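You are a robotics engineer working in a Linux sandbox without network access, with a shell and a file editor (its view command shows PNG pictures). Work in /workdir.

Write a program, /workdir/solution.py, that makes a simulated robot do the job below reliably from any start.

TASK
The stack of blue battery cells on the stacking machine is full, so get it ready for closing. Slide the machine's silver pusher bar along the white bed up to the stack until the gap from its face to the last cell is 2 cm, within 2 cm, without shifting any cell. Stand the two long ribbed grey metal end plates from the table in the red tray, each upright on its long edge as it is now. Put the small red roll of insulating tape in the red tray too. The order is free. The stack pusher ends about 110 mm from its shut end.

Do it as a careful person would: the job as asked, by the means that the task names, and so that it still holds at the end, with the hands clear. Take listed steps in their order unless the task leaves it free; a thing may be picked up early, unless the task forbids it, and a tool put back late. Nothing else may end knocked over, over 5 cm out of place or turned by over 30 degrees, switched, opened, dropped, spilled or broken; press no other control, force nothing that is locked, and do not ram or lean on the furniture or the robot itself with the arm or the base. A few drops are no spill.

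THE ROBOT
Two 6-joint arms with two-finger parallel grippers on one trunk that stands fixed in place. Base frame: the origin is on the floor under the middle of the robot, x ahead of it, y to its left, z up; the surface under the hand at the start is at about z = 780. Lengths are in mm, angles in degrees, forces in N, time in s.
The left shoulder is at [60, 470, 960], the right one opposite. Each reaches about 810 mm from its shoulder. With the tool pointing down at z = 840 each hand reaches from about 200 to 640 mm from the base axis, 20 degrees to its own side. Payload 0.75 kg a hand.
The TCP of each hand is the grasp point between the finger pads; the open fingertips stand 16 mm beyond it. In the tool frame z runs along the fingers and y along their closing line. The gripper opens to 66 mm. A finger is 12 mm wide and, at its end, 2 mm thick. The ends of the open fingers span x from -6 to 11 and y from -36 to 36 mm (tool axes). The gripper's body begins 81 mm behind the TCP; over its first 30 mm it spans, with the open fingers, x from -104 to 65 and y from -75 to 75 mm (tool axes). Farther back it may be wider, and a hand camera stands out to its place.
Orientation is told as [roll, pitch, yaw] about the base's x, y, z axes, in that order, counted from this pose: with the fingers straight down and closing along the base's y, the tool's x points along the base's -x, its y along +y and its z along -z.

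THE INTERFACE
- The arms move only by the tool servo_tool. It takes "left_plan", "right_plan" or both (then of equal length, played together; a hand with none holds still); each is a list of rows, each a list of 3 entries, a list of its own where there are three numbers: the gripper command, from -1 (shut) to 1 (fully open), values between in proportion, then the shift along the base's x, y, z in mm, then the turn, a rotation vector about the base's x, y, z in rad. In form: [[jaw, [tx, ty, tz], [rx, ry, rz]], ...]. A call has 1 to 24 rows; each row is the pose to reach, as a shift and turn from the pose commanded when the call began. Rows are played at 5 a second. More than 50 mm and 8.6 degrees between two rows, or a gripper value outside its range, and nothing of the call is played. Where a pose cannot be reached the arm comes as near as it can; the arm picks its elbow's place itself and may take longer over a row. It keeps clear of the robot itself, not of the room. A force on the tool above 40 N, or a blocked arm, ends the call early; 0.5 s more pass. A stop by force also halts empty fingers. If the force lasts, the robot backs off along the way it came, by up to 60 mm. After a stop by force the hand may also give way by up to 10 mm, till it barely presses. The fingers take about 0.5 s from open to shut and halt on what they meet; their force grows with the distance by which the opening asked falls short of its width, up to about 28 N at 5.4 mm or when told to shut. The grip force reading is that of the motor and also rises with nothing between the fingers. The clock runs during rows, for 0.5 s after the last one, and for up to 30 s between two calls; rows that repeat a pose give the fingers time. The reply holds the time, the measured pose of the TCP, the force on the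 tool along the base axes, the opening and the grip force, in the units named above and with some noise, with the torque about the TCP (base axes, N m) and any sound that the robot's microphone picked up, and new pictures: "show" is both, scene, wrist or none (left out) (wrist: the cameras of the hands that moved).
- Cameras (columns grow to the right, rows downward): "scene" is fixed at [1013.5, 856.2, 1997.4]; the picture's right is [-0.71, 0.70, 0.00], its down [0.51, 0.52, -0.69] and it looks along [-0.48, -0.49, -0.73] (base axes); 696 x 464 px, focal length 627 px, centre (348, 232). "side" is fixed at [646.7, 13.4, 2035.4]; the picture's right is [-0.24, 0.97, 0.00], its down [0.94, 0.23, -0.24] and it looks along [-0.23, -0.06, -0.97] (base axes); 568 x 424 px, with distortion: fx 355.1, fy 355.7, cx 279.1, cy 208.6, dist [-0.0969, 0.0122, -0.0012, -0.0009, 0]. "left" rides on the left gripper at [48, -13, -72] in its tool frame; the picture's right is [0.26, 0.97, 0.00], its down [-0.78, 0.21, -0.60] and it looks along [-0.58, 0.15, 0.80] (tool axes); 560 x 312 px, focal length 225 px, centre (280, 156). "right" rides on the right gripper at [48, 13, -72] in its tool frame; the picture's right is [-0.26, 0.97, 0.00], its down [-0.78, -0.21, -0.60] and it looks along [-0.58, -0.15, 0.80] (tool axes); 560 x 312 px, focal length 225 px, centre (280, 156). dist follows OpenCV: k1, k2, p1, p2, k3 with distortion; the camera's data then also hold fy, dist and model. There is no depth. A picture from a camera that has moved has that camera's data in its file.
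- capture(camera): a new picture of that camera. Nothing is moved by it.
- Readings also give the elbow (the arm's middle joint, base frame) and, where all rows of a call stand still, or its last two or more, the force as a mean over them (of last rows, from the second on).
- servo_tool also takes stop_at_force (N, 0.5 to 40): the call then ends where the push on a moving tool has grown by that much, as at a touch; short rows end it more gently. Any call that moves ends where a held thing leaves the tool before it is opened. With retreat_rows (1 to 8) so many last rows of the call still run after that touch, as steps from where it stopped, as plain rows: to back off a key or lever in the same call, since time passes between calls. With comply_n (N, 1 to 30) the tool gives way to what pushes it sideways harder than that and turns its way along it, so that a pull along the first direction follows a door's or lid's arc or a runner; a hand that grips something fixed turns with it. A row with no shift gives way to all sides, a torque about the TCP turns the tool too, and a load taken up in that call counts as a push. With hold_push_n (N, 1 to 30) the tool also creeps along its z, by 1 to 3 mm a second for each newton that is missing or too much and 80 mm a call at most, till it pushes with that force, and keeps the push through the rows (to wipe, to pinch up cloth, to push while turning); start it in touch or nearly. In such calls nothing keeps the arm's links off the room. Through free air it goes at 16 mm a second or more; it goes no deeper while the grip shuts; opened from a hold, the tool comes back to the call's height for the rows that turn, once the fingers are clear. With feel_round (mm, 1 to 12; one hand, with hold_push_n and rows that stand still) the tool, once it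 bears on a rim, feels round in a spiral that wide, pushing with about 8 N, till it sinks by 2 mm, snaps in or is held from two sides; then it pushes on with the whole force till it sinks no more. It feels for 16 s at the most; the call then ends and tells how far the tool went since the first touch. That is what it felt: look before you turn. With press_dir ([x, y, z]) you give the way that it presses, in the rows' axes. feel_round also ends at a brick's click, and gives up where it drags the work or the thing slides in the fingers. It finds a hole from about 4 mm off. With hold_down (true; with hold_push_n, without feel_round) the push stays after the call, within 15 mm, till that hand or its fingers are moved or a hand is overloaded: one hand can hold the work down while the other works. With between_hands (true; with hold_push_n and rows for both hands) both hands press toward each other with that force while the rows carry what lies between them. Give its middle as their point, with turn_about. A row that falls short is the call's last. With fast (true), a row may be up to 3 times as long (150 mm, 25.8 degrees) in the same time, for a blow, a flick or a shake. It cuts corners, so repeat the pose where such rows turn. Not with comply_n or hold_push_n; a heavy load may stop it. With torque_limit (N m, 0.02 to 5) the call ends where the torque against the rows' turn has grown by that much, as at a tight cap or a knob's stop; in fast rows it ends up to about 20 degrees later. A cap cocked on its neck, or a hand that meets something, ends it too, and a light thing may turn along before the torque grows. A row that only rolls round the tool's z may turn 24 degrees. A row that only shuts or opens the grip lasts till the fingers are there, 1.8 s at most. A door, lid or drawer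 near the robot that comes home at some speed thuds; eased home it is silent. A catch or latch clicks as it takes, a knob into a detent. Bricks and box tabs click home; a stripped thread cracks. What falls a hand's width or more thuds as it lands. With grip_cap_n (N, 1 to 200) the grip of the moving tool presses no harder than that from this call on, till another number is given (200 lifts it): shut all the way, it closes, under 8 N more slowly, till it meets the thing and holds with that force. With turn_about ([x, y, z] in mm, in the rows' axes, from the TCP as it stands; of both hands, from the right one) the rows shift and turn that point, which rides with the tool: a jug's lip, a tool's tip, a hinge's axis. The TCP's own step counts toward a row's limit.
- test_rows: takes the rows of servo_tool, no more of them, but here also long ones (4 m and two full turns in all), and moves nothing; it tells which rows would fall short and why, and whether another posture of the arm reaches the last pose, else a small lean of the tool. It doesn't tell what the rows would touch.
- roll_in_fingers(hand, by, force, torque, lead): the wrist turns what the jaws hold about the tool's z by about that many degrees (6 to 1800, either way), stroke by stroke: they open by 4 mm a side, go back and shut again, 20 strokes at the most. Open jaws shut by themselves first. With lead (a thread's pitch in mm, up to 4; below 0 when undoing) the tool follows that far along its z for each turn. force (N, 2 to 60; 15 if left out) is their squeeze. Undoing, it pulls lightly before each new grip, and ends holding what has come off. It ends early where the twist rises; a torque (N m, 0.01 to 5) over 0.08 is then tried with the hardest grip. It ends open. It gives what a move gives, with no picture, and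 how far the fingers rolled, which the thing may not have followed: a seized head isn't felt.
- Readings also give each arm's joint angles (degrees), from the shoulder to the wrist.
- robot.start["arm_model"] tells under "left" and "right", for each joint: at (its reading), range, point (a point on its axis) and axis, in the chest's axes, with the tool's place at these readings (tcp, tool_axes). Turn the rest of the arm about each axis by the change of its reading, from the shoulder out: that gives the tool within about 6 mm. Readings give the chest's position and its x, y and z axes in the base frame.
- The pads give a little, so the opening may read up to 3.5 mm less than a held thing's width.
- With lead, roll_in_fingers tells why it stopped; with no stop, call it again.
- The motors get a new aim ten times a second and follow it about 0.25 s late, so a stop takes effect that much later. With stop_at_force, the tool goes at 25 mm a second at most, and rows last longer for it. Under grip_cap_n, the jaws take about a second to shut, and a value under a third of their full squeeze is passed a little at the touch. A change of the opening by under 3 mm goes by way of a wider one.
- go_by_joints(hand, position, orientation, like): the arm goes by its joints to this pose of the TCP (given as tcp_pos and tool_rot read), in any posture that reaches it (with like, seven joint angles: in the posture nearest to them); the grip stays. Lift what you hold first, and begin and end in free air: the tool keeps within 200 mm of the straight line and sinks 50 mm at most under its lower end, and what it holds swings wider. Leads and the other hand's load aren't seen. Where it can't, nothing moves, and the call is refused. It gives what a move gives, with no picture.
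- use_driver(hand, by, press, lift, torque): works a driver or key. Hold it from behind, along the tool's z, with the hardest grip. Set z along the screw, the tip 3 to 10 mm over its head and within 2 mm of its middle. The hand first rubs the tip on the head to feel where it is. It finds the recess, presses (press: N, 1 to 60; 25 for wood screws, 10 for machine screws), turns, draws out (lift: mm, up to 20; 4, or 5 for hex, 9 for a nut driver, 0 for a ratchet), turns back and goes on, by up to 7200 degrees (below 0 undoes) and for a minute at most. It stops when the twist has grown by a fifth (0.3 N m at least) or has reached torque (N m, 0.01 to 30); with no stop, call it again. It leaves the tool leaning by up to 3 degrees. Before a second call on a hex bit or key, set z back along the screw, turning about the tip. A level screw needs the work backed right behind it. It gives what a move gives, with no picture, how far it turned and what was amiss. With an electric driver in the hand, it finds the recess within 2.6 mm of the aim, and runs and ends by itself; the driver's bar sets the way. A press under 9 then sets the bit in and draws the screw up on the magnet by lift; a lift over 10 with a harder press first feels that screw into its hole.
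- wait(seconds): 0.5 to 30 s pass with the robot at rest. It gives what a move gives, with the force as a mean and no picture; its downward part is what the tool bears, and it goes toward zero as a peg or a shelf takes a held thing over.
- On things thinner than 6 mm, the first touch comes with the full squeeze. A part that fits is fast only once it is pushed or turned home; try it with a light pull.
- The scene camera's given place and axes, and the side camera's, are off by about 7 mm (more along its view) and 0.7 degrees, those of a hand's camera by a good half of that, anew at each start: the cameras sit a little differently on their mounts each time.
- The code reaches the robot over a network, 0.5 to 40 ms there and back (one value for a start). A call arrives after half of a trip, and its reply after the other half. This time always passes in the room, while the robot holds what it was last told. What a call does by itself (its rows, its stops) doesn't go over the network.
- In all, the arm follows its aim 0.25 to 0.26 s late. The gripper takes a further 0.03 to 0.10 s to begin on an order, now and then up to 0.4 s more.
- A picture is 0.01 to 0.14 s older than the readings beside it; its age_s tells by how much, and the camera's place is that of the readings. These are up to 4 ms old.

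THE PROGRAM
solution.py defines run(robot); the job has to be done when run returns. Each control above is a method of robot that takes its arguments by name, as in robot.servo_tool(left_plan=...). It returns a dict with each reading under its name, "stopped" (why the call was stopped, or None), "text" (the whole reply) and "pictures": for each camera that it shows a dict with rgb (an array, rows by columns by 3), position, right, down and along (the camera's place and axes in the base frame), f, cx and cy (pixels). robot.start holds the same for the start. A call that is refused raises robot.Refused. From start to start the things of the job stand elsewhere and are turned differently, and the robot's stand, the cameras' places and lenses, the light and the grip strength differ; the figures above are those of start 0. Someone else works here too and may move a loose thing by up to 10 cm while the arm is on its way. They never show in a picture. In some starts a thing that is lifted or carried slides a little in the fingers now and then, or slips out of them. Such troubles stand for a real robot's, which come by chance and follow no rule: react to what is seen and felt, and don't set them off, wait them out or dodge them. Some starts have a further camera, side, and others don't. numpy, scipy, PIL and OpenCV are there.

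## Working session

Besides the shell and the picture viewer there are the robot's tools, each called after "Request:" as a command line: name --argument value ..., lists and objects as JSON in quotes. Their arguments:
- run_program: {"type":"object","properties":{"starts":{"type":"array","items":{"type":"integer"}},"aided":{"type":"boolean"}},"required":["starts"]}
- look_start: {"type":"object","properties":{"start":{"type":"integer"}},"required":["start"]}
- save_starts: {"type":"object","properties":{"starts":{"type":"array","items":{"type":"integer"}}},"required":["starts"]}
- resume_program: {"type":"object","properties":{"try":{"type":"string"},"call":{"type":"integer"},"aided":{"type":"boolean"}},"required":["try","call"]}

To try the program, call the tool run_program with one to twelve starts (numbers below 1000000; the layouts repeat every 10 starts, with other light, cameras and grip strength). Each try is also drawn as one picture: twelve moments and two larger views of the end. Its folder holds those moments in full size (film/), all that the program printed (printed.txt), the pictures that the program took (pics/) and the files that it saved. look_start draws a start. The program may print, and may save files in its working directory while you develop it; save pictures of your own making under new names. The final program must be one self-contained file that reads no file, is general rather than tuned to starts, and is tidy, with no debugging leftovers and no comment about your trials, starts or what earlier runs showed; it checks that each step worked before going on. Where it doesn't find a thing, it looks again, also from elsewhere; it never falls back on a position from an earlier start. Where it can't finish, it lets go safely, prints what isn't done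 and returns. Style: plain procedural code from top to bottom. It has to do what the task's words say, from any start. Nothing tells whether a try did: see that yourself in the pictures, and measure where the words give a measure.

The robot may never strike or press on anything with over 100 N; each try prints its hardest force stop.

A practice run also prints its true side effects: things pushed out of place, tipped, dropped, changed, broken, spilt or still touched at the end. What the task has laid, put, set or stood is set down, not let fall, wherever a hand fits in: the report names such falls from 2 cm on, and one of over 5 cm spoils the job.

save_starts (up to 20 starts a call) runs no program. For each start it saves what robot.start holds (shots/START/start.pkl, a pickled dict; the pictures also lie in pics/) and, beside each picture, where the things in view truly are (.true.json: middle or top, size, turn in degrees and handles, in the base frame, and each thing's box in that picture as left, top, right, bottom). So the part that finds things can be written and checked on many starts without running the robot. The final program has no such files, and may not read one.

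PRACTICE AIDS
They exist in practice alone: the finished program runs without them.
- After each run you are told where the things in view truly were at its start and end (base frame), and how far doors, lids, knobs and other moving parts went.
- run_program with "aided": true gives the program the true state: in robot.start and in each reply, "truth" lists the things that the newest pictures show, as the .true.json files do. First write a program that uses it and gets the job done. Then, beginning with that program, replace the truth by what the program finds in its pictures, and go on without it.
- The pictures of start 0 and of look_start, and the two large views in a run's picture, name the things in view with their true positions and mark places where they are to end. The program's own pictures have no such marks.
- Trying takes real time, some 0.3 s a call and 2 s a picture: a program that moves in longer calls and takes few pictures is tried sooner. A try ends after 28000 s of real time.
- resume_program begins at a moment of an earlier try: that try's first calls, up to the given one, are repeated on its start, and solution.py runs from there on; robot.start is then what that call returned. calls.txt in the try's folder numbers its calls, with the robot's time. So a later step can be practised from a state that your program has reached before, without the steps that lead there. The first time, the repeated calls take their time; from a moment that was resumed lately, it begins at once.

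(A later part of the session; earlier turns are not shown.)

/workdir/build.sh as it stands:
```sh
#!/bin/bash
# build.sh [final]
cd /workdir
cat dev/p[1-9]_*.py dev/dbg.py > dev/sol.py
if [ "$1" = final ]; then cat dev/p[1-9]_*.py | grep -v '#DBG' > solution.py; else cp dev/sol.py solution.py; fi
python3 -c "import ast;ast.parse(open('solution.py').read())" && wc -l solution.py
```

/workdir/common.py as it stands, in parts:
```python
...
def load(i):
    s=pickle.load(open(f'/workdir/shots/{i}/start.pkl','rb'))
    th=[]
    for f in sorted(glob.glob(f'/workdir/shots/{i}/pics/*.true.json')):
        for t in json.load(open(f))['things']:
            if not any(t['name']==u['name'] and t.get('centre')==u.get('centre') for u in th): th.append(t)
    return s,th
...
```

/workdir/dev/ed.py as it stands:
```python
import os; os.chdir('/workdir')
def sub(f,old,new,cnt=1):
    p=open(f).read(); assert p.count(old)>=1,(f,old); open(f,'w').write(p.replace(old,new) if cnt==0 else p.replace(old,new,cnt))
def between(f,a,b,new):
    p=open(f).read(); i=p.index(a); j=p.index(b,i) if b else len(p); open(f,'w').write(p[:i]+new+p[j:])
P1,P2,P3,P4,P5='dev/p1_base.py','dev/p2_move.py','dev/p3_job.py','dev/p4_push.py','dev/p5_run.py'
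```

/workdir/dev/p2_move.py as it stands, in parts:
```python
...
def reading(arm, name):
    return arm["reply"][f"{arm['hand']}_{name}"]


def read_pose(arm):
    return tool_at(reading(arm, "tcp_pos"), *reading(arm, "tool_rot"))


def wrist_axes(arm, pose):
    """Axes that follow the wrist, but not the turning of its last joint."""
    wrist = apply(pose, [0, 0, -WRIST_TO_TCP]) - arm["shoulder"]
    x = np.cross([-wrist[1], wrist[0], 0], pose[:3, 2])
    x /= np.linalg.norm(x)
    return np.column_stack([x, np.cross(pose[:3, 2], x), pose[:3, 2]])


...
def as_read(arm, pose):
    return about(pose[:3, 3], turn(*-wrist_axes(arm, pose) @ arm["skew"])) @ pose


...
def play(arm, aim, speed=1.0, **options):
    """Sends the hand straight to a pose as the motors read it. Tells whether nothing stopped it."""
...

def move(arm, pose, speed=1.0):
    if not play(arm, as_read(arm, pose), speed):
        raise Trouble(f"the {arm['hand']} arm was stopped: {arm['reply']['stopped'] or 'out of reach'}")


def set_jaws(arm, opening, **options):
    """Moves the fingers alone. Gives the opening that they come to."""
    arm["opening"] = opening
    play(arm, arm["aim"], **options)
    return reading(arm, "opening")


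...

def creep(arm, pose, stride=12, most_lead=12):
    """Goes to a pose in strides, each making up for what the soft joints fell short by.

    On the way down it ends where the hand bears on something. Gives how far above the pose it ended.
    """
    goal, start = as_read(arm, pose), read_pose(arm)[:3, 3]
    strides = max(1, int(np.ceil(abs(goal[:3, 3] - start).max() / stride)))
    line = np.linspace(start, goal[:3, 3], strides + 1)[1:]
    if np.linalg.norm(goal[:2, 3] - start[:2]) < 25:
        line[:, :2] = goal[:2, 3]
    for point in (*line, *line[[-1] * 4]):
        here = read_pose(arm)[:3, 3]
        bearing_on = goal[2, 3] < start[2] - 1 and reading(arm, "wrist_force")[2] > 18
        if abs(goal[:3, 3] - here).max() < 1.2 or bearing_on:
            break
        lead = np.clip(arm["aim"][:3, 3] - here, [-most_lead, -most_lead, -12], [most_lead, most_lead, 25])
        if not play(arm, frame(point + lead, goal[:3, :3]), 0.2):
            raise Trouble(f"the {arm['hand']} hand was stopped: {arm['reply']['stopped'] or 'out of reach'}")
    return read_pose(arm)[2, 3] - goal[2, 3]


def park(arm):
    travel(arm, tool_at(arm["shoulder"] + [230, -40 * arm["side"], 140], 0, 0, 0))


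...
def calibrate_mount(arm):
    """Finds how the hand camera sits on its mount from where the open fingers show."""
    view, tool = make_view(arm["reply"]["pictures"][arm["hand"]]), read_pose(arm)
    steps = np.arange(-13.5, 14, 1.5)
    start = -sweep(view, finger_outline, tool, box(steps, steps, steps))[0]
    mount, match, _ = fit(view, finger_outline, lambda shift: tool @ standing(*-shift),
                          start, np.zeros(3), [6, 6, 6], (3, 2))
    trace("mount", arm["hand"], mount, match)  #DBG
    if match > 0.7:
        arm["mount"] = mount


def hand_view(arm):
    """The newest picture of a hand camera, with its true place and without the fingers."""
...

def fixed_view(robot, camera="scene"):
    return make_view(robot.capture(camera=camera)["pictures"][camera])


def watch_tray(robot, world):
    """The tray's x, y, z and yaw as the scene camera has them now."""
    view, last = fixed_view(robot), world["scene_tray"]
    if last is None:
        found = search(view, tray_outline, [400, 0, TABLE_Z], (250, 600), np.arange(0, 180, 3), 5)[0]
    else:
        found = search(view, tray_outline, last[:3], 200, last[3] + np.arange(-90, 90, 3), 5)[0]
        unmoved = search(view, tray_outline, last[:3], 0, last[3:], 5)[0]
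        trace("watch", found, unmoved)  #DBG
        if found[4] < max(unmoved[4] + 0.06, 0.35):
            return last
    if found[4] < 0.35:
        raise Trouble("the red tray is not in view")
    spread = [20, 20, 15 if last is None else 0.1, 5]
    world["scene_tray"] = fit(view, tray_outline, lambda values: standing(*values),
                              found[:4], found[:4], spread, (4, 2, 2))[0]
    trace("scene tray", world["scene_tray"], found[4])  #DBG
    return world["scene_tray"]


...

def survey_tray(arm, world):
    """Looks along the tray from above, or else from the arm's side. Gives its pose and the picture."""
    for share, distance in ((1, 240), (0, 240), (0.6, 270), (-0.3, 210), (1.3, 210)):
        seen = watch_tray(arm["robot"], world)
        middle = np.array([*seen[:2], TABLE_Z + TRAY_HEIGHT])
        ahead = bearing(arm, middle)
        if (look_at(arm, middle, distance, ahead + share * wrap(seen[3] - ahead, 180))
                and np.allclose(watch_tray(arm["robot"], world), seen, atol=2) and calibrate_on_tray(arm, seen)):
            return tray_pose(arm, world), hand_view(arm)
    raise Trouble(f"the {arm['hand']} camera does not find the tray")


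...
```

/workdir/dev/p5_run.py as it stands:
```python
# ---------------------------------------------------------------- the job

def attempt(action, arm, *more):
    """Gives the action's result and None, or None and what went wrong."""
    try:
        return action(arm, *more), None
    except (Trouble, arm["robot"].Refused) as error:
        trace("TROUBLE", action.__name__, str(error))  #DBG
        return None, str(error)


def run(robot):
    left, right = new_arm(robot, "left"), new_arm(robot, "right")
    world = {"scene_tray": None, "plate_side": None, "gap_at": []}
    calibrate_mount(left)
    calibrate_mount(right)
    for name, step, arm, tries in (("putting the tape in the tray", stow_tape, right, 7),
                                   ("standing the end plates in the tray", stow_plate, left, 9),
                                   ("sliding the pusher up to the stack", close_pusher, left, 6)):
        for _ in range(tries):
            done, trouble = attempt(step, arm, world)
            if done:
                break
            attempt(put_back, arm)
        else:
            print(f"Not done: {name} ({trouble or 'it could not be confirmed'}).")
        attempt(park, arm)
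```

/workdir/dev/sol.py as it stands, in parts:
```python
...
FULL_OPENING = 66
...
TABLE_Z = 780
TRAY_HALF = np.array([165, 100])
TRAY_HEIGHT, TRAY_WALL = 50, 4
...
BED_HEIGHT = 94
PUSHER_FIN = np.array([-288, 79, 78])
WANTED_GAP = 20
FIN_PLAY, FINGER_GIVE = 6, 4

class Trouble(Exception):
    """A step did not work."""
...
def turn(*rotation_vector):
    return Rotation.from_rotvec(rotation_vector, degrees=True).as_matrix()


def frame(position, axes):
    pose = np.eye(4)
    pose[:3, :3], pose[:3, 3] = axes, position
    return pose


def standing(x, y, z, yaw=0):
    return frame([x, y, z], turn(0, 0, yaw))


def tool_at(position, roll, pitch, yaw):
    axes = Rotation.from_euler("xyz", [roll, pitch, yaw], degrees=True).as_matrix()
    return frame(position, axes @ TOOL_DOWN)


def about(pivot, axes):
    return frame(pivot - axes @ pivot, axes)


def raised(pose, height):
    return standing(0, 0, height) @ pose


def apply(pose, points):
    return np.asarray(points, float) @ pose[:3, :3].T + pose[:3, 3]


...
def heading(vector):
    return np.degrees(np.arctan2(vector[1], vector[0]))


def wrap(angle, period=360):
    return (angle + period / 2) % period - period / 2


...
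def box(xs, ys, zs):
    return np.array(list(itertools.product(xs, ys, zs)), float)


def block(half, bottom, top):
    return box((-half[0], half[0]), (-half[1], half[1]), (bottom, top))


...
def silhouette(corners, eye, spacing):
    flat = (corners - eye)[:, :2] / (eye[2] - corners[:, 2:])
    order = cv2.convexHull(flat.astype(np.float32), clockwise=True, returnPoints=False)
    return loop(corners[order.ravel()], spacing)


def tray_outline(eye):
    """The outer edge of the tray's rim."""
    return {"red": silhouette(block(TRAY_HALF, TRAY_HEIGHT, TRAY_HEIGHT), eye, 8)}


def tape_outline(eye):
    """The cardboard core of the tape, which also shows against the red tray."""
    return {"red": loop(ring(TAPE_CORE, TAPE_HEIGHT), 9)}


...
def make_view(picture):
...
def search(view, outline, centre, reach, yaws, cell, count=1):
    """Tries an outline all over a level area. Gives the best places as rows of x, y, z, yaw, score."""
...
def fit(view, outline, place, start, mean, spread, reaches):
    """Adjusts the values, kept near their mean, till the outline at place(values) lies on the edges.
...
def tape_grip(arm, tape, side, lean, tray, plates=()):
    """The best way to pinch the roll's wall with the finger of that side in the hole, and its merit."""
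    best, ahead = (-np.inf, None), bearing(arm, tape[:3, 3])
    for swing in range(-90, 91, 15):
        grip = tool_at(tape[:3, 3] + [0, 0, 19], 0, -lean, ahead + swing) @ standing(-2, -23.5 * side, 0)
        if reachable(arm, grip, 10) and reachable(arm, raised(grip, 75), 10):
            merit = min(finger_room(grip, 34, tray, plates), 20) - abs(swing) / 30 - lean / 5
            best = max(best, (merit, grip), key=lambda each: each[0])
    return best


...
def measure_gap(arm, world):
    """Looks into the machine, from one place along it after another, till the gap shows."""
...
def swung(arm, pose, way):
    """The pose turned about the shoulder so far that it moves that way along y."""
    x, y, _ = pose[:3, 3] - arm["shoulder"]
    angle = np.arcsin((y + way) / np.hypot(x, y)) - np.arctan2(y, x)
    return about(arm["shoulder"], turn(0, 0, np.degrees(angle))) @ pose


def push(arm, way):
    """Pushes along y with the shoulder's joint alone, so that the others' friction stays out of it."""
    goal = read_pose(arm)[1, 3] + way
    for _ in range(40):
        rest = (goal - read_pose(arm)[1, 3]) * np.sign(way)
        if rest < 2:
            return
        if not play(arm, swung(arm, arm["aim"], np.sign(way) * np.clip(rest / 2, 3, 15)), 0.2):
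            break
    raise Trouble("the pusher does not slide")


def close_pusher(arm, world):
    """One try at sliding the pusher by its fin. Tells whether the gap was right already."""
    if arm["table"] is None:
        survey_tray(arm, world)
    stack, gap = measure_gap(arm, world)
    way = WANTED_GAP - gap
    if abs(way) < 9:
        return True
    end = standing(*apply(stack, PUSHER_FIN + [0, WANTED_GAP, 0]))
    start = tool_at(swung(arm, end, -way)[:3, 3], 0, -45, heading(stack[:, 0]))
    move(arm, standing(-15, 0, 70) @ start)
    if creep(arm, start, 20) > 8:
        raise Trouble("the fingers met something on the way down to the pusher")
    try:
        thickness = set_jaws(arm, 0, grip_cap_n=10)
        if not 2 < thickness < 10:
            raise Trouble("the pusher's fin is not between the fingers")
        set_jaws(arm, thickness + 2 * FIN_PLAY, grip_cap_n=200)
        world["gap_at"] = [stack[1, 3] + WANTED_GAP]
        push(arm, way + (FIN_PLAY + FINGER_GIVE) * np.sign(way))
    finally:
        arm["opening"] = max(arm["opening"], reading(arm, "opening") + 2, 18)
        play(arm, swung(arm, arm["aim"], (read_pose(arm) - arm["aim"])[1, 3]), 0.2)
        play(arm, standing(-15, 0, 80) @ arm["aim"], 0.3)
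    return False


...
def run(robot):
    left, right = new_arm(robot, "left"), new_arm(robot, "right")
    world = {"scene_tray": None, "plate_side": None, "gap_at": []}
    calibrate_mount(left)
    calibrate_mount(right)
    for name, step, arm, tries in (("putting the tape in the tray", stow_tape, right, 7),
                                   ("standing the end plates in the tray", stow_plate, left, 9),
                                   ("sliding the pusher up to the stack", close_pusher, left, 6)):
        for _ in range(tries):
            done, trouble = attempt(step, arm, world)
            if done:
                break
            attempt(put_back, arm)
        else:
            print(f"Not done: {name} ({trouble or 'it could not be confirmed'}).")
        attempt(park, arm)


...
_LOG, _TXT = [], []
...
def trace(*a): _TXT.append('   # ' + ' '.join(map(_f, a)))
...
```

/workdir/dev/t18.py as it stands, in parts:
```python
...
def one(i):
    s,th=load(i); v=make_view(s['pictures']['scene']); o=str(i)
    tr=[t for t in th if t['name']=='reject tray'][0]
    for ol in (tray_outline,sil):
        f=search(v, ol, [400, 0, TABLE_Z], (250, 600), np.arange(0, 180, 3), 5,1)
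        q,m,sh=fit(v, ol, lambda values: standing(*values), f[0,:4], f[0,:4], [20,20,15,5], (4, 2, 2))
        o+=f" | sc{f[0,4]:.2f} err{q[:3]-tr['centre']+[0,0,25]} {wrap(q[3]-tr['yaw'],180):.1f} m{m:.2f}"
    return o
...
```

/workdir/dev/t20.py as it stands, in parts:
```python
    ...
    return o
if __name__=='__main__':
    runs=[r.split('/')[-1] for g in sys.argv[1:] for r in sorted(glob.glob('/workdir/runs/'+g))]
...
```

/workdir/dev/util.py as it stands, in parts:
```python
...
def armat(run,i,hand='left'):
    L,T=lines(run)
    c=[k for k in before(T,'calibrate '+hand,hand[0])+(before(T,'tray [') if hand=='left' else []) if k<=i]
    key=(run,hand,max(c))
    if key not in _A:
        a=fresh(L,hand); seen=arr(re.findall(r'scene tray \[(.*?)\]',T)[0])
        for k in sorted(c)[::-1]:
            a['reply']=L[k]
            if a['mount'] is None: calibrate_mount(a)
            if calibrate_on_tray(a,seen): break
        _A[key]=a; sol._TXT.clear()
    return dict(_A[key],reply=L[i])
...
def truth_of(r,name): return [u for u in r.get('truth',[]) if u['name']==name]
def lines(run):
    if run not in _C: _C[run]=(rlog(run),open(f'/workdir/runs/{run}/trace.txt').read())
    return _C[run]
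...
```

```bash
cd /workdir/dev && python3 - <<'E'
from ed import *
between(P1,'def tray_outline','def tape_outline','''def tray_outline(eye):
    return {"red": silhouette(block(TRAY_HALF, 3, TRAY_HEIGHT), eye, 8)}


def rim_outline(eye):
    return {"red": silhouette(block(TRAY_HALF, TRAY_HEIGHT, TRAY_HEIGHT), eye, 8)}


''')
sub(P1,'[-288, 79, 78]','[-294, 79, 82]')
sub(P1,'FIN_PLAY, FINGER_GIVE = 6, 4','FIN_PLAY, LONGEST_STROKE = 3, 70')
between(P2,'def fixed_view','def survey_tray','''def scene_view(robot):
    return make_view(robot.capture(camera="scene")["pictures"]["scene"])


def watch_tray(robot, world):
    """The tray's x, y, z and yaw as the scene camera has them now."""
    view, last = scene_view(robot), world["scene_tray"]
    view["channels"]["red"] = np.minimum(view["channels"]["red"], 0.35)
    if last is None:
        found = search(view, tray_outline, [400, 0, TABLE_Z], (250, 600), np.arange(0, 180, 3), 5)[0]
    else:
        found = search(view, tray_outline, last[:3], 200, last[3] + np.arange(-90, 90, 3), 5)[0]
        unmoved = search(view, tray_outline, last[:3], 0, last[3:], 5)[0]
        trace("watch", found, unmoved)  #DBG
        if found[4] < max(unmoved[4] + 0.06, 0.35):
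            return last
    if found[4] < 0.35:
        raise Trouble("the red tray is not in view")
    spread = [20, 20, 15 if last is None else 0.1, 5]
    world["scene_tray"] = fit(view, tray_outline, lambda values: standing(*values),
                              found[:4], found[:4], spread, (4, 2, 2))[0]
    trace("scene tray", world["scene_tray"], found[4])  #DBG
    return world["scene_tray"]


def calibrate_on_tray(arm, seen):
    """Takes the hand's skew and the scene camera's error from a hand picture of the tray, if it is clear."""
    view, pivot = hand_view(dict(arm, skew=np.zeros(3))), read_pose(arm)[:3, 3]
    middle, fits = [*seen[:2], TABLE_Z], []
    for skew in box((-5, -2.5, 0, 2.5, 5), (-5, -2.5, 0, 2.5, 5), [0]):
        skewed = dict(view, pose=about(pivot, turn(*skew)) @ view["pose"])
        found = search(skewed, rim_outline, middle, 70, seen[3] + np.arange(-9, 10, 3), 6)[0]
        fits.append(fit(view, rim_outline, lambda each: about(pivot, turn(*-each[4:])) @ standing(*each[:4]),
                        [*found[:4], *skew], [*middle, seen[3], 0, 0, 0], [40, 40, 4, 0.7, 4, 4, 3],
                        (12, 8, 5, 3, 2, 2)))
    values, match, shown = max(fits, key=lambda each: each[1])
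    trace("calibrate", arm["hand"], values, match, shown, sum(each[1] > match - 0.03 for each in fits))  #DBG
    if match < 0.87 or shown < 0.6:
        return False
    arm["skew"] = values[4:] @ wrist_axes(arm, read_pose(arm))
    arm["scene_offset"], arm["table"] = values[:4] - seen, values[2]
    return True


''')
sub(P3,'fixed_view','scene_view')
between(P4,'    goal = read_pose(arm)[1, 3] + way','    move(arm, standing(-15, 0, 70)','''    goal = read_pose(arm)[1, 3] + way
    while abs((read_pose(arm) - arm["aim"])[1, 3]) < 70:
        rest = (goal - read_pose(arm)[1, 3]) * np.sign(way)
        if rest < 2:
            return
        if not play(arm, swung(arm, arm["aim"], np.sign(way) * np.clip(rest / 2, 3, 15)), 0.2):
            break
    raise Trouble("the pusher does not slide")


def close_pusher(arm, world):
    """One stroke at sliding the pusher by its fin. Tells whether the gap was right already."""
    if arm["table"] is None:
        survey_tray(arm, world)
    stack, gap = measure_gap(arm, world)
    way = max(WANTED_GAP - gap, -LONGEST_STROKE)
    if abs(way) < 9:
        return True
    end = standing(*apply(stack, PUSHER_FIN + [0, gap + way, 0]))
    start = tool_at(swung(arm, end, -way)[:3, 3], 0, -45, heading(stack[:, 0]))
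''')
sub(P4,'[stack[1, 3] + WANTED_GAP]','[stack[1, 3] + 15 + (gap + way) / 2]')
sub(P4,'(FIN_PLAY + FINGER_GIVE)','FIN_PLAY')
sub(P4,'''        arm["opening"] = max(arm["opening"], reading(arm, "opening") + 2, 18)
        play(arm, swung(arm, arm["aim"], (read_pose(arm) - arm["aim"])[1, 3]), 0.2)
''','''        play(arm, swung(arm, arm["aim"], (read_pose(arm) - arm["aim"])[1, 3]), 0.2)
        set_jaws(arm, min(FULL_OPENING, reading(arm, "opening") + 4))
''')
E
cd ..; ./build.sh; cd dev; cat > t21.py <<'E'
from util import *
from multiprocessing import Pool
def one(run):
    L,T=lines(run); o=[]; world={'scene_tray':None}; first=None; worst=0; n=0
    for i,r in enumerate(L[:330]):
        if 'scene' in r['pictures']:
            class R:
                def capture(camera): return r
            sol._TXT.clear(); s=watch_tray(R,world); u=truth_of(r,'reject tray')[0]; e=np.array([*(s[:2]-u['centre'][:2]),wrap(s[3]-u['yaw'],180)])
            if first is None: first=e
            n+=1
            if any('scene tray' in t for t in sol._TXT) or abs(e-first).max()>worst+1: o.append(f"{i}{'*' if len(sol._TXT)>1 else ''}:{e-first}"); worst=abs(e-first).max()
    return f'{run} n{n} '+' '.join(o[1:])
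if __name__=='__main__':
    runs=[r.split('/')[-1] for g in sys.argv[1:] for r in sorted(glob.glob('/workdir/runs/'+g))]
    for r in Pool(2).map(one,runs): print(re.sub(r' +',' ',r))
E
time python3 t21.py '00[78]*'
```

```text
1011 solution.py
007_start10 n36 
007_start2 n21 
007_start3 n28 
007_start6 n21 
007_start7 n28 
007_start8 n21 
008_start20 n28 52:[2. 2. 0.]
008_start21 n44 97*:[-0.1 0.1 0. ] 98*:[-0.1 0.1 0. ] 154:[ 0.9 -3.9 0. ]
008_start22 n49 
008_start23 n28 
008_start28 n31 43*:[-0.1 0.2 0.5]
real	0m30.105s
user	0m53.385s
sys	0m1.588s
```

```bash
cd /workdir/dev && cat > moved.py <<'E'
import sys,glob,pickle,numpy as np
for g in sys.argv[1:]:
  for run in sorted(glob.glob('/workdir/runs/'+g)):
    L=pickle.load(open(run+'/log.pkl','rb')); last=None; li=0; o=[]
    for i,(n,k,r) in enumerate(L):
        for u in r.get('truth',[]):
            if u['name']=='reject tray':
                c=np.array([*u['centre'],u['yaw']])
                if last is not None and abs(c-last).max()>1: o.append(f'{li}-{i}:{c-last}')
                if last is None or abs(c-last).max()>1: last=c
                li=i
    print(run.split('/')[-1],*o)
E
python3 moved.py '00[5-8]*'; sed -n '8,75p' ../runs/008_start28/trace.txt | cut -c1-150
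```

```text
005_start1
005_start3 47-48:[ 1.  2.  0. -1.] 49-50:[-1. -2.  0.  1.]
005_start4
006_start1
006_start5
007_start10
007_start2
007_start3 42-43:[ 1.  2.  0. -1.] 43-44:[-1. -2.  0.  1.]
007_start6
007_start7
007_start8
008_start20 45-46:[-2. -2.  0.  0.]
008_start21 144-145:[-1.  4.  0.  0.] 391-392:[0. 3. 0. 0.] 504-505:[-2.  3.  0.  1.]
008_start22 780-781:[ 1. -2.  0.  0.]
008_start23
008_start28 37-38:[ 1. -5.  0.  0.] 38-39:[-2. -4.  0.  0.]
   # watch [390.4 51.2 783.5 23.9 0.96] [385.4 51.2 783.5 23.9 0.93]
   # calibrate right [382.9 64.5 781.2 23.6 -2.4 -3.5 5.8] 1.00 0.93 -0.02
5 capture {'camera': 'scene'}
   # watch [390.4 51.2 783.5 23.9 0.96] [385.4 51.2 783.5 23.9 0.93]
   # tape [486.9 198.5 785.2 0.00 0.59] [491.7 195.1 785.2 0.00 0.05 0.04 0.01] 0.39 1.00
   # tape [550.9 52.5 785.2 0.00 0.55] [550.2 57.5 785.2 0.00 -0.06 -0.01 -0.01] 0.42 1.00
   # tape [472.9 192.5 785.2 0.00 0.47] [473.3 190.8 785.3 0.00 0.04 0.07 0.00] 0.50 1.00
6 capture {'camera': 'scene'}
   # scene tape [262.0 -158.0 780.0 0.00 0.96]
   # scene tape [262.0 -158.0 780.0 0.00 0.97]
7 r t7 d[-26 -206 -33.0] p[209.5 -178.6 975.3] r[1.4 20.4 50.5] F[ 9 16  0] o65.9
8 r t8 d[0 0 0] p[208.9 -180.6 975.8] r[1.4 20.6 50.6] F[ 9 17  0] o65.9 PIC TRUE  tape [265.0, -142.0, 789.0] 1.0 0
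   # tape [256.0 -138.0 781.2 0.00 0.98] [257.7 -137.2 780.4 0.02 0.09 -0.12 0.00] 1.00 1.00
   # tape way -1 0 39.00
9 r t9 d[30 59 -92.0] p[240.1 -126 895.3] r[3.9 -0.70 52.9] F[1 2 6] o65.9
10 r t10 d[0 0 -35.0] p[239.3 -124.1 858.8] r[3.7 -0.60 53.2] F[2 3 7] o34.1
11 r t11 d[0 0 0] p[239.4 -124 857.7] r[3.7 -0.60 53.3] F[2 3 7] o34.1 PIC TRUE  tape [265.0, -142.0, 789.0] 1.0 0
   # tape [261.7 -141.2 781.2 0.00 0.86] [263.0 -140.5 781.0 0.00 0.04 -0.02 -0.00] 1.00 0.92
12 r t12 d[4 -3 -12.0] p[241.8 -125.5 845.4] r[3.7 -1.2 53.4] F[2 4 7] o34.1
13 r t13 d[2 -1 -11.0] p[243.3 -126.1 835.4] r[3.7 -1.2 53.4] F[2 3 7] o34.1
14 r t14 d[1 -1 -12.0] p[243.4 -128 823.4] r[3.7 -1.2 53.4] F[2 3 6] o34.1
15 r t15 d[0 1 -12.0] p[244.2 -126.6 811.3] r[3.7 -1.1 53.4] F[0 3 7] o34.1
16 r t16 d[-0 -0 -11.0] p[244.3 -126.6 799.4] r[3.7 -1.2 53.3] F[2 4 7] o34.1
17 r t16 d[0 0 0] p[244.3 -126.8 798.9] r[3.7 -1.1 53.3] F[ 0 -1  7] o13.7
18 r t17 d[0 0 0] p[244.3 -126.8 798.9] r[3.7 -1.1 53.3] F[-1 -1  6] o13.7 PIC TRUE  tape [266.0, -140.0, 790.0] 6.0 1
   # hold [-3.0 -0.69 -2.1 0.61 0.22 -0.08] 1.00 1
   # held at [265.2 -138.5 792.4] 0.07 0.68
19 r t18 d[-0 0 8.0] p[242.8 -129.2 799.1] r[3.6 -0.30 53.3] F[-2  0 -2] o13.7
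20 r t19 d[1 2 16.0] p[240.6 -132.9 804.7] r[3.5 1.7 53.3] F[ -2  -3 -11] o13.7
21 r t20 d[3 6 10.0] p[244.2 -126.4 814.6] r[3.4 1.7 53.3] F[ -2  -3 -10] o13.7
22 r t21 d[0 0 0] p[244.4 -126 815.1] r[3.4 1.7 53.3] F[ -1  -2 -11] o13.7 PIC TRUE  tape [267.0, -140.0, 806.0] 5.0 4
   # hold [-0.01 0.11 -0.19 0.11 -0.72 -0.00] 1.00 1
   # held at [265.1 -137.9 808.8] 0.07 2.52
23 r t22 d[-1 -1 25.0] p[244.3 -125.7 838.6] r[3.4 1.7 53.2] F[  0  -2 -11] o13.7
24 r t23 d[-0 -1 27.0] p[244 -126.5 865.6] r[3.4 1.7 53.3] F[  0  -2 -11] o13.7
25 r t26 d[100 139 -11.0] p[343.9 15.9 866.7] r[2.9 1.5 21.9] F[-16 -26  -2] o13.7
26 capture {'camera': 'scene'}
   # watch [390.4 51.2 783.5 23.9 0.84] [385.4 51.2 783.5 23.9 0.79]
27 r t27 d[0 0 0] p[345.1 16.8 866.1] r[2.9 1.5 21.8] F[-17 -26  -3] o13.7 PIC TRUE  tape [356.0, -4.0, 856.0] -28.0 3
   # hold [0.90 -0.15 0.26 -0.00 0.36 0.01] 1.00 1
   # held at [356.0 -4.6 859.7] -31.49 1.19
28 r t28 d[4 2 -16.0] p[348.7 18.4 853.0] r[3 1.4 21.5] F[-5 -8  4] o13.7
29 r t29 d[0 0 -20.0] p[350.4 21 836.1] r[3.3 1 21.4] F[2 5 6] o13.7
30 r t30 d[-2 -2 -19.0] p[349 18.7 816.8] r[3.3 1 21.3] F[3 6 5] o13.7
31 r t31 d[0 0 0] p[348.9 18.5 816.3] r[3.2 1 21.3] F[2 6 5] o13.7 PIC TRUE  tape [360.0, -3.0, 807.0] -28.0 2
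   # hold [-0.31 -0.07 0.17 0.01 0.75 -0.00] 1.00 1
   # held at [359.9 -2.9 809.6] -31.99 1.13
32 r t32 d[-0 0 -7.0] p[349 18.3 809.8] r[3.2 1 21.4] F[3 6 5] o13.7
33 r t33 d[-0 0 -8.0] p[349.6 19.2 804.1] r[3.3 0.90 21.4] F[-6 -9  9] o13.7
34 r t33 d[-1 -1 -3.0] p[350.4 19.9 803.9] r[3.6 0.50 21.4] F[ 8 12 13] o13.7
35 r t34 d[-2 -1 -3.0] p[350.4 19.9 803.8] r[3.8 0.20 21.3] F[13 20 15] o13.7
36 r t35 d[-2 -1 -2.0] p[350.4 19.7 803.9] r[4.2 -0.30 21.2] F[14 23 15] o13.7
37 r t36 d[-2 -1 -3.0] p[350.3 19.5 804.0] r[4.4 -0.60 21.2] F[15 23 16] o13.7
38 r t36 d[0 0 0] p[348 21.3 804.1] r[4.6 -0.50 21.3] F[10 18 15] o29.1
39 r t38 d[0 -0 17.0] p[346 16.2 804.5] r[4.7 -1.1 21.4] F[15 26  6] o29.5
40 r t39 d[2 5 30.0] p[345.1 14.9 821.3] r[3.6 0.50 21.5] F[ -8 -15  -3] o29.7
41 r t40 d[3 6 28.0] p[347.8 21 847.8] r[3.5 0.20 21.4] F[-10 -17  -5] o29.7
42 r t41 d[0 0 1.0] p[347.8 21.2 848.7] r[3.5 0.20 21.4] F[ -9 -16  -5] o29.7
43 capture {'camera': 'scene'}
   # watch [385.4 41.2 783.5 23.9 0.86] [385.4 51.2 783.5 23.9 0.61]
   # scene tray [384.3 41.3 783.5 24.5] 0.86
44 r t42 d[-3 -5 56.0] p[345.1 16.1 889.8] r[1.8 2 21.5] F[-2 -3 -9] o29.7
45 r t44 d[-114 -9 93.0] p[236.9 16.7 992.4] r[2 -1.8 18.7] F[ 9 27  4] o65.7
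46 r t44 d[0 0 0] p[235.6 16.2 991.8] r[1.8 -1.8 18.6] F[10 26  5] o65.7 PIC TRUE  tape [360.0, -11.0, 793.0] -27.0 0
47 capture {'camera': 'scene'}
   # watch [389.3 41.3 783.5 24.5 0.96] [384.3 41.3 783.5 24.5 0.93]
   # calibrate right [382.7 54.2 783.0 24.2 -2.4 -3.8 6.2] 1.00 0.85 -0.09
48 capture {'camera': 'scene'}
```

```bash
cd /workdir/dev && python3 - <<'E'
from ed import *
between(P2,'def creep','def park','''def lead(arm):
    """How far the hand's aim is ahead of the hand."""
    return (arm["aim"] - read_pose(arm))[:3, 3]


def creep(arm, pose, stride=12):
    """Goes up or down to a pose in strides, each making up for what the soft joints fell short by.

    On the way down it ends, and eases off, where the hand bears on something. Gives how far above
    the pose it ended.
    """
    goal, start_z = as_read(arm, pose), read_pose(arm)[2, 3]
    way, free_lead = goal[2, 3] - start_z, lead(arm)
    for rest in (*np.linspace(way, 0, int(abs(way) / stride) + 2)[1:], 0, 0, 0):
        bearing_on = way < 0 and reading(arm, "wrist_force")[2] > 18
        if bearing_on or abs((goal - read_pose(arm))[:3, 3]).max() < 1.2:
            break
        point = raised(goal, -rest)
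        insist(arm, standing(*np.clip(lead(arm), -12, [12, 12, 25])) @ point, 0.2)
        if abs((point - read_pose(arm))[2, 3]) < 2:
            free_lead = lead(arm)
    short = read_pose(arm)[2, 3] - goal[2, 3]
    if way < 0 and short > 2:
        insist(arm, frame(read_pose(arm)[:3, 3] + free_lead, goal[:3, :3]), 0.2)
    return short


''')
between(P2,'def move(','def set_jaws','''def insist(arm, aim, speed):
    if not play(arm, aim, speed):
        raise Trouble(f"the {arm['hand']} arm was stopped: {arm['reply']['stopped'] or 'out of reach'}")


def move(arm, pose, speed=1.0):
    insist(arm, as_read(arm, pose), speed)


''')
sub(P2,'insist','send',0)
sub(P3,'tape[:3, 3] + [0, 0, 19]','tape[:3, 3] + [0, 0, 21]')
sub(P4,'abs((read_pose(arm) - arm["aim"])[1, 3])','abs(lead(arm)[1])')
sub(P4,'(read_pose(arm) - arm["aim"])[1, 3]','-lead(arm)[1]')
sub(P5,'close_pusher, left, 6','close_pusher, left, 9')
E
cd ..; ./build.sh; cat > dev/brief.py <<'E'
import sys,glob,re
for g in sys.argv[1:]:
  for run in sorted(glob.glob('/workdir/runs/'+g)):
    T=open(run+'/trace.txt').read().split('\n'); o=[]; n=0
    for l in T:
        m=re.match(r'(\d+) ',l)
        if m: n=m.group(1)
        if 'TROUBLE' in l: o.append(f'\n   {n}:'+l.split('TROUBLE')[1][:110])
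        if ' !' in l: o.append(f'\n   {n}:!'+l.split(' !',1)[1][:120])
        if '# lean' in l: o.append('L'+'/'.join(l.split()[2:4]))
        if '# stowed' in l: o.append(l.strip(' #'))
        if '# pusher' in l: o.append('gap'+l.split()[3])
        if 'PUSH' in l: o.append('T'+l.split('PUSH')[1].split()[0])
        if '# calibrate' in l and float(l.split()[-3])<0.93: o.append(l.strip(' #'))
    print(run.split('/')[-1],*o)
E
```

```text
1021 solution.py
```

Request:
run_program --starts '[21,22,28,24,29,35]' --aided true

```text
start 21: the program ran to its end; ended at 235 s after 208 calls; force stops 0; side effects: none; picture: runs/009_start21/film.png
truly, at the start (base frame, mm): stack pusher middle [788.0, 301.0, 899.0], slid to -150.0 (shut 90.0, open -500.0); ribbed end plate middle [283.0, 400.0, 816.0], turned 0.0 degrees; reject tray middle [345.0, 70.0, 805.0], turned -90.0 degrees; ribbed end plate middle [353.0, 400.0, 816.0], turned 0.0 degrees; insulating tape middle [364.0, -160.0, 789.0], turned -127.0 degrees; stack press button middle [560.0, -485.0, 832.0], slid to -0.0 (shut 0.0, open 5.0); pusher back button middle [560.0, -430.0, 832.0], slid to -0.0 (shut 0.0, open 5.0); cell call button middle [560.0, -540.0, 832.0], slid to -0.0 (shut 0.0, open 5.0); clamp switch middle [560.0, -608.0, 838.0], turned to -45.0 degrees (shut -45.0, open 45.0)
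truly, at the end (base frame, mm): stack pusher middle [788.0, 171.0, 899.0], slid to -20.2 (shut 90.0, open -500.0); ribbed end plate middle [279.0, 71.0, 820.0], turned -2.0 degrees; reject tray middle [345.0, 70.0, 805.0], turned -90.0 degrees; ribbed end plate middle [335.0, 71.0, 820.0], turned -2.0 degrees; insulating tape middle [396.0, 19.0, 793.0], turned -177.0 degrees; busbar middle [425.0, 563.0, 787.0], turned -87.0 degrees; pusher back button middle [560.0, -430.0, 832.0], slid to -0.0 (shut 0.0, open 5.0); stack press button middle [560.0, -485.0, 832.0], slid to -0.0 (shut 0.0, open 5.0); busbar middle [473.0, 563.0, 787.0], turned -91.0 degrees; busbar middle [425.0, 619.0, 787.0], turned -93.0 degrees; cell call button middle [560.0, -540.0, 832.0], slid to -0.0 (shut 0.0, open 5.0); busbar tray middle [450.0, 620.0, 790.0], turned -90.0 degrees; busbar middle [473.0, 619.0, 787.0], turned -94.0 degrees; clamp switch middle [560.0, -608.0, 838.0], turned to -45.0 degrees (shut -45.0, open 45.0); busbar middle [425.0, 675.0, 787.0], turned -94.0 degrees; busbar middle [473.0, 675.0, 787.0], turned -89.0 degrees
truly, parts that move: stack pusher slides from 90 (shut) to -500 (open) mm: -150 at the start, -150 to -20.2 on the way, -20.2 at the end; stack press button slides from 0 (shut) to 5 (open) mm: -0 at the start, -0 to -0 on the way, -0 at the end; pusher back button slides from 0 (shut) to 5 (open) mm: -0 at the start, -0 to -0 on the way, -0 at the end; cell call button slides from 0 (shut) to 5 (open) mm: -0 at the start, -0 to -0 on the way, -0 at the end; clamp switch turns from -45 (shut) to 45 (open) degrees: -45 at the start, -45 to -45 on the way, -45 at the end; hold-down clamp slides from 0 (shut) to 10 (open) mm: -0 at the start, -0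 to -0 on the way, -0 at the end

start 22: the program ran to its end; ended at 248 s after 227 calls; force stops 0; side effects: none; picture: runs/009_start22/film.png
truly, at the start (base frame, mm): stack pusher middle [788.0, 301.0, 899.0], slid to -150.0 (shut 90.0, open -500.0); ribbed end plate middle [283.0, 400.0, 816.0], turned 0.0 degrees; reject tray middle [345.0, 70.0, 805.0], turned -90.0 degrees; ribbed end plate middle [336.0, 416.0, 816.0], turned 174.0 degrees; insulating tape middle [355.0, -207.0, 789.0], turned 117.0 degrees; busbar middle [425.0, 563.0, 787.0], turned -87.0 degrees; busbar middle [473.0, 563.0, 787.0], turned -91.0 degrees; busbar middle [425.0, 619.0, 787.0], turned -93.0 degrees; stack press button middle [560.0, -485.0, 832.0], slid to -0.0 (shut 0.0, open 5.0); pusher back button middle [560.0, -430.0, 832.0], slid to -0.0 (shut 0.0, open 5.0); busbar tray middle [450.0, 620.0, 790.0], turned -90.0 degrees; cell call button middle [560.0, -540.0, 832.0], slid to -0.0 (shut 0.0, open 5.0); busbar middle [473.0, 619.0, 787.0], turned -94.0 degrees; clamp switch middle [560.0, -608.0, 838.0], turned to -45.0 degrees (shut -45.0, open 45.0); busbar middle [425.0, 675.0, 787.0], turned -94.0 degrees
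truly, at the end (base frame, mm): stack pusher middle [788.0, 170.0, 899.0], slid to -18.8 (shut 90.0, open -500.0); ribbed end plate middle [276.0, 68.0, 820.0], turned -1.0 degrees; reject tray middle [345.0, 70.0, 805.0], turned -90.0 degrees; ribbed end plate middle [333.0, 69.0, 820.0], turned 179.0 degrees; insulating tape middle [402.0, -29.0, 793.0], turned 162.0 degrees; busbar middle [425.0, 563.0, 787.0], turned -87.0 degrees; pusher back button middle [560.0, -430.0, 832.0], slid to -0.0 (shut 0.0, open 5.0); stack press button middle [560.0, -485.0, 832.0], slid to -0.0 (shut 0.0, open 5.0); busbar middle [473.0, 563.0, 787.0], turned -91.0 degrees; busbar middle [425.0, 619.0, 787.0], turned -93.0 degrees; cell call button middle [560.0, -540.0, 832.0], slid to -0.0 (shut 0.0, open 5.0); busbar tray middle [450.0, 620.0, 790.0], turned -90.0 degrees; busbar middle [473.0, 619.0, 787.0], turned -94.0 degrees; clamp switch middle [560.0, -608.0, 838.0], turned to -45.0 degrees (shut -45.0, open 45.0); busbar middle [425.0, 675.0, 787.0], turned -94.0 degrees; busbar middle [473.0, 675.0, 787.0], turned -89.0 degrees
truly, parts that move: stack pusher slides from 90 (shut) to -500 (open) mm: -150 at the start, -150 to -18.8 on the way, -18.8 at the end; stack press button slides from 0 (shut) to 5 (open) mm: -0 at the start, -0 to -0 on the way, -0 at the end; pusher back button slides from 0 (shut) to 5 (open) mm: -0 at the start, -0 to -0 on the way, -0 at the end; cell call button slides from 0 (shut) to 5 (open) mm: -0 at the start, -0 to -0 on the way, -0 at the end; clamp switch turns from -45 (shut) to 45 (open) degrees: -45 at the start, -45 to -45 on the way, -45 at the end; middle cupboard right door turns from 0 (shut) to 110 (open) degrees: 0 at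 the start, 0 to 0 on the way, 0 at the end; hold-down clamp slides from 0 (shut) to 10 (open) mm: -0 at the start, -0 to -0 on the way, -0 at the end

start 28: the program ran to its end; ended at 342 s after 295 calls; force stops 0; side effects: none; picture: runs/009_start28/film.png
truly, at the start (base frame, mm): stack pusher middle [788.0, 301.0, 899.0], slid to -150.0 (shut 90.0, open -500.0); ribbed end plate middle [274.0, 424.0, 816.0], turned 8.0 degrees; reject tray middle [387.0, 65.0, 805.0], turned -156.0 degrees; ribbed end plate middle [353.0, 400.0, 816.0], turned 0.0 degrees; insulating tape middle [265.0, -142.0, 789.0], turned 1.0 degrees; busbar middle [425.0, 563.0, 787.0], turned -87.0 degrees; busbar middle [473.0, 563.0, 787.0], turned -91.0 degrees; busbar middle [425.0, 619.0, 787.0], turned -93.0 degrees; busbar tray middle [450.0, 620.0, 790.0], turned -90.0 degrees; busbar middle [473.0, 619.0, 787.0], turned -94.0 degrees; stack press button middle [560.0, -485.0, 832.0], slid to -0.0 (shut 0.0, open 5.0); pusher back button middle [560.0, -430.0, 832.0], slid to -0.0 (shut 0.0, open 5.0); cell call button middle [560.0, -540.0, 832.0], slid to -0.0 (shut 0.0, open 5.0); clamp switch middle [560.0, -608.0, 838.0], turned to -45.0 degrees (shut -45.0, open 45.0); busbar middle [425.0, 675.0, 787.0], turned -94.0 degrees
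truly, at the end (base frame, mm): stack pusher middle [788.0, 177.0, 899.0], slid to -25.4 (shut 90.0, open -500.0); ribbed end plate middle [360.0, 125.0, 820.0], turned -63.0 degrees; reject tray middle [387.0, 65.0, 805.0], turned -156.0 degrees; ribbed end plate middle [383.0, 74.0, 820.0], turned -64.0 degrees; insulating tape middle [317.0, -21.0, 793.0], turned -28.0 degrees; pusher back button middle [560.0, -430.0, 832.0], slid to -0.0 (shut 0.0, open 5.0); busbar middle [425.0, 563.0, 787.0], turned -87.0 degrees; stack press button middle [560.0, -485.0, 832.0], slid to -0.0 (shut 0.0, open 5.0); cell call button middle [560.0, -540.0, 832.0], slid to -0.0 (shut 0.0, open 5.0); busbar middle [473.0, 563.0, 787.0], turned -91.0 degrees; busbar middle [425.0, 619.0, 787.0], turned -93.0 degrees; clamp switch middle [560.0, -608.0, 838.0], turned to -45.0 degrees (shut -45.0, open 45.0); busbar tray middle [450.0, 620.0, 790.0], turned -90.0 degrees; busbar middle [473.0, 619.0, 787.0], turned -94.0 degrees; busbar middle [425.0, 675.0, 787.0], turned -94.0 degrees; main switch middle [325.0, -807.0, 852.0], turned to 0.0 degrees (shut -90.0, open 0.0)
truly, parts that move: stack pusher slides from 90 (shut) to -500 (open) mm: -150 at the start, -150.1 to -25.4 on the way, -25.4 at the end; stack press button slides from 0 (shut) to 5 (open) mm: -0 at the start, -0 to -0 on the way, -0 at the end; pusher back button slides from 0 (shut) to 5 (open) mm: -0 at the start, -0 to -0 on the way, -0 at the end; cell call button slides from 0 (shut) to 5 (open) mm: -0 at the start, -0 to -0 on the way, -0 at the end; clamp switch turns from -45 (shut) to 45 (open) degrees: -45 at the start, -45 to -45 on the way, -45 at the end; middle cupboard right door turns from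 0 (shut) to 110 (open) degrees: 0 at the start, 0 to 0 on the way, 0 at the end; middle cupboard left door turns from 0 (shut) to 110 (open) degrees: 0 at the start, 0 to 0 on the way, 0 at the end; main switch turns from -90 (shut) to 0 (open) degrees: 0 at the start, 0 to 0 on the way, 0 at the end

start 24: the program ran to its end; ended at 272 s after 248 calls; force stops 0; side effects: none; picture: runs/009_start24/film.png
truly, at the start (base frame, mm): stack pusher middle [788.0, 351.0, 899.0], slid to -150.0 (shut 90.0, open -500.0); ribbed end plate middle [311.0, 429.0, 816.0], turned -7.0 degrees; reject tray middle [412.0, 111.0, 805.0], turned -7.0 degrees; ribbed end plate middle [383.0, 394.0, 816.0], turned 5.0 degrees; insulating tape middle [337.0, -216.0, 789.0], turned 175.0 degrees; main switch middle [325.0, -757.0, 852.0], turned to 0.0 degrees (shut -90.0, open 0.0); cell call button middle [560.0, -490.0, 832.0], slid to -0.0 (shut 0.0, open 5.0); stack press button middle [560.0, -435.0, 832.0], slid to -0.0 (shut 0.0, open 5.0); clamp switch middle [560.0, -558.0, 838.0], turned to -45.0 degrees (shut -45.0, open 45.0); pusher back button middle [560.0, -380.0, 832.0], slid to -0.0 (shut 0.0, open 5.0); busbar middle [425.0, 613.0, 787.0], turned -87.0 degrees
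truly, at the end (base frame, mm): stack pusher middle [788.0, 222.0, 899.0], slid to -21.3 (shut 90.0, open -500.0); ribbed end plate middle [425.0, 179.0, 820.0], turned 83.0 degrees; reject tray middle [412.0, 111.0, 805.0], turned -7.0 degrees; ribbed end plate middle [416.0, 120.0, 820.0], turned 83.0 degrees; insulating tape middle [303.0, 78.0, 793.0], turned -167.0 degrees; stack press button middle [560.0, -435.0, 832.0], slid to -0.0 (shut 0.0, open 5.0); cell call button middle [560.0, -490.0, 832.0], slid to -0.0 (shut 0.0, open 5.0); pusher back button middle [560.0, -380.0, 832.0], slid to -0.0 (shut 0.0, open 5.0); busbar middle [425.0, 613.0, 787.0], turned -87.0 degrees; clamp switch middle [560.0, -558.0, 838.0], turned to -45.0 degrees (shut -45.0, open 45.0); main switch middle [325.0, -757.0, 852.0], turned to 0.0 degrees (shut -90.0, open 0.0); busbar middle [473.0, 613.0, 787.0], turned -91.0 degrees; busbar middle [425.0, 669.0, 787.0], turned -93.0 degrees; busbar tray middle [450.0, 670.0, 790.0], turned -90.0 degrees; busbar middle [473.0, 669.0, 787.0], turned -94.0 degrees
truly, parts that move: stack pusher slides from 90 (shut) to -500 (open) mm: -150 at the start, -150 to -21.3 on the way, -21.3 at the end; main switch turns from -90 (shut) to 0 (open) degrees: 0 at the start, 0 to 0 on the way, 0 at the end; cell call button slides from 0 (shut) to 5 (open) mm: -0 at the start, -0 to -0 on the way, -0 at the end; stack press button slides from 0 (shut) to 5 (open) mm: -0 at the start, -0 to -0 on the way, -0 at the end; clamp switch turns from -45 (shut) to 45 (open) degrees: -45 at the start, -45 to -45 on the way, -45 at the end; pusher back button slides from 0 (shut) to 5 (open) mm: -0 at the start, -0 to -0 on the way, -0 at the end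; middle cupboard right door turns from 0 (shut) to 110 (open) degrees: 0 at the start, 0 to 0 on the way, 0 at the end; middle cupboard left door turns from 0 (shut) to 110 (open) degrees: 0 at the start, 0 to 0 on the way, 0 at the end

start 29: the program ran to its end; ended at 280 s after 250 calls; force stops 0; side effects: none; picture: runs/009_start29/film.png
truly, at the start (base frame, mm): stack pusher middle [788.0, 301.0, 899.0], slid to -150.0 (shut 90.0, open -500.0); ribbed end plate middle [274.0, 387.0, 816.0], turned -177.0 degrees; reject tray middle [404.0, 22.0, 805.0], turned 19.0 degrees; ribbed end plate middle [354.0, 354.0, 816.0], turned -11.0 degrees; insulating tape middle [367.0, -217.0, 789.0], turned 77.0 degrees; stack press button middle [560.0, -485.0, 832.0], slid to -0.0 (shut 0.0, open 5.0); pusher back button middle [560.0, -430.0, 832.0], slid to -0.0 (shut 0.0, open 5.0); cell call button middle [560.0, -540.0, 832.0], slid to -0.0 (shut 0.0, open 5.0); clamp switch middle [560.0, -608.0, 838.0], turned to -45.0 degrees (shut -45.0, open 45.0)
truly, at the end (base frame, mm): stack pusher middle [788.0, 174.0, 899.0], slid to -22.5 (shut 90.0, open -500.0); ribbed end plate middle [380.0, 86.0, 820.0], turned 108.0 degrees; reject tray middle [404.0, 22.0, 805.0], turned 19.0 degrees; ribbed end plate middle [397.0, 34.0, 820.0], turned -72.0 degrees; insulating tape middle [325.0, -60.0, 793.0], turned 64.0 degrees; busbar middle [425.0, 563.0, 787.0], turned -87.0 degrees; pusher back button middle [560.0, -430.0, 832.0], slid to -0.0 (shut 0.0, open 5.0); stack press button middle [560.0, -485.0, 832.0], slid to -0.0 (shut 0.0, open 5.0); busbar middle [473.0, 563.0, 787.0], turned -91.0 degrees; busbar middle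 [425.0, 619.0, 787.0], turned -93.0 degrees; cell call button middle [560.0, -540.0, 832.0], slid to -0.0 (shut 0.0, open 5.0); busbar tray middle [450.0, 620.0, 790.0], turned -90.0 degrees; busbar middle [473.0, 619.0, 787.0], turned -94.0 degrees; clamp switch middle [560.0, -608.0, 838.0], turned to -45.0 degrees (shut -45.0, open 45.0); busbar middle [425.0, 675.0, 787.0], turned -94.0 degrees; busbar middle [473.0, 675.0, 787.0], turned -89.0 degrees
truly, parts that move: stack pusher slides from 90 (shut) to -500 (open) mm: -150 at the start, -150.1 to -22.5 on the way, -22.5 at the end; stack press button slides from 0 (shut) to 5 (open) mm: -0 at the start, -0 to -0 on the way, -0 at the end; pusher back button slides from 0 (shut) to 5 (open) mm: -0 at the start, -0 to -0 on the way, -0 at the end; cell call button slides from 0 (shut) to 5 (open) mm: -0 at the start, -0 to -0 on the way, -0 at the end; clamp switch turns from -45 (shut) to 45 (open) degrees: -45 at the start, -45 to -45 on the way, -45 at the end; middle cupboard left door turns from 0 (shut) to 110 (open) degrees: 0 at the start, 0 to 0 on the way, 0 at the end; hold-down clamp slides from 0 (shut) to 10 (open) mm: -0 at the start, -0 to -0 on the way, -0 at the end

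start 35: the program ran to its end; ended at 246 s after 223 calls; force stops 0; side effects: none; picture: runs/009_start35/film.png
truly, at the start (base frame, mm): stack pusher middle [788.0, 351.0, 899.0], slid to -150.0 (shut 90.0, open -500.0); ribbed end plate middle [283.0, 450.0, 816.0], turned 0.0 degrees; reject tray middle [417.0, 54.0, 805.0], turned -5.0 degrees; ribbed end plate middle [353.0, 450.0, 816.0], turned 0.0 degrees; insulating tape middle [331.0, -140.0, 789.0], turned -1.0 degrees; cell call button middle [560.0, -490.0, 832.0], slid to -0.0 (shut 0.0, open 5.0); stack press button middle [560.0, -435.0, 832.0], slid to -0.0 (shut 0.0, open 5.0); main switch middle [325.0, -757.0, 852.0], turned to 0.0 degrees (shut -90.0, open 0.0); clamp switch middle [560.0, -558.0, 838.0], turned to -45.0 degrees (shut -45.0, open 45.0); pusher back button middle [560.0, -380.0, 832.0], slid to -0.0 (shut 0.0, open 5.0)
truly, at the end (base frame, mm): stack pusher middle [788.0, 222.0, 899.0], slid to -20.6 (shut 90.0, open -500.0); ribbed end plate middle [425.0, 124.0, 820.0], turned 86.0 degrees; reject tray middle [417.0, 54.0, 805.0], turned -5.0 degrees; ribbed end plate middle [416.0, 66.0, 820.0], turned 86.0 degrees; insulating tape middle [313.0, 10.0, 793.0], turned 44.0 degrees; stack press button middle [560.0, -435.0, 832.0], slid to -0.0 (shut 0.0, open 5.0); pusher back button middle [560.0, -380.0, 832.0], slid to -0.0 (shut 0.0, open 5.0); cell call button middle [560.0, -490.0, 832.0], slid to -0.0 (shut 0.0, open 5.0); busbar middle [425.0, 613.0, 787.0], turned -87.0 degrees; clamp switch middle [560.0, -558.0, 838.0], turned to -45.0 degrees (shut -45.0, open 45.0); busbar middle [473.0, 613.0, 787.0], turned -91.0 degrees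; main switch middle [325.0, -757.0, 852.0], turned to 0.0 degrees (shut -90.0, open 0.0); busbar middle [425.0, 669.0, 787.0], turned -93.0 degrees; busbar tray middle [450.0, 670.0, 790.0], turned -90.0 degrees; busbar middle [473.0, 669.0, 787.0], turned -94.0 degrees
truly, parts that move: stack pusher slides from 90 (shut) to -500 (open) mm: -150 at the start, -150 to -20.6 on the way, -20.6 at the end; cell call button slides from 0 (shut) to 5 (open) mm: -0 at the start, -0 to -0 on the way, -0 at the end; stack press button slides from 0 (shut) to 5 (open) mm: -0 at the start, -0 to -0 on the way, -0 at the end; main switch turns from -90 (shut) to 0 (open) degrees: 0 at the start, 0 to 0 on the way, 0 at the end; clamp switch turns from -45 (shut) to 45 (open) degrees: -45 at the start, -45 to -45 on the way, -45 at the end; pusher back button slides from 0 (shut) to 5 (open) mm: -0 at the start, -0 to -0 on the way, -0 at the end
```

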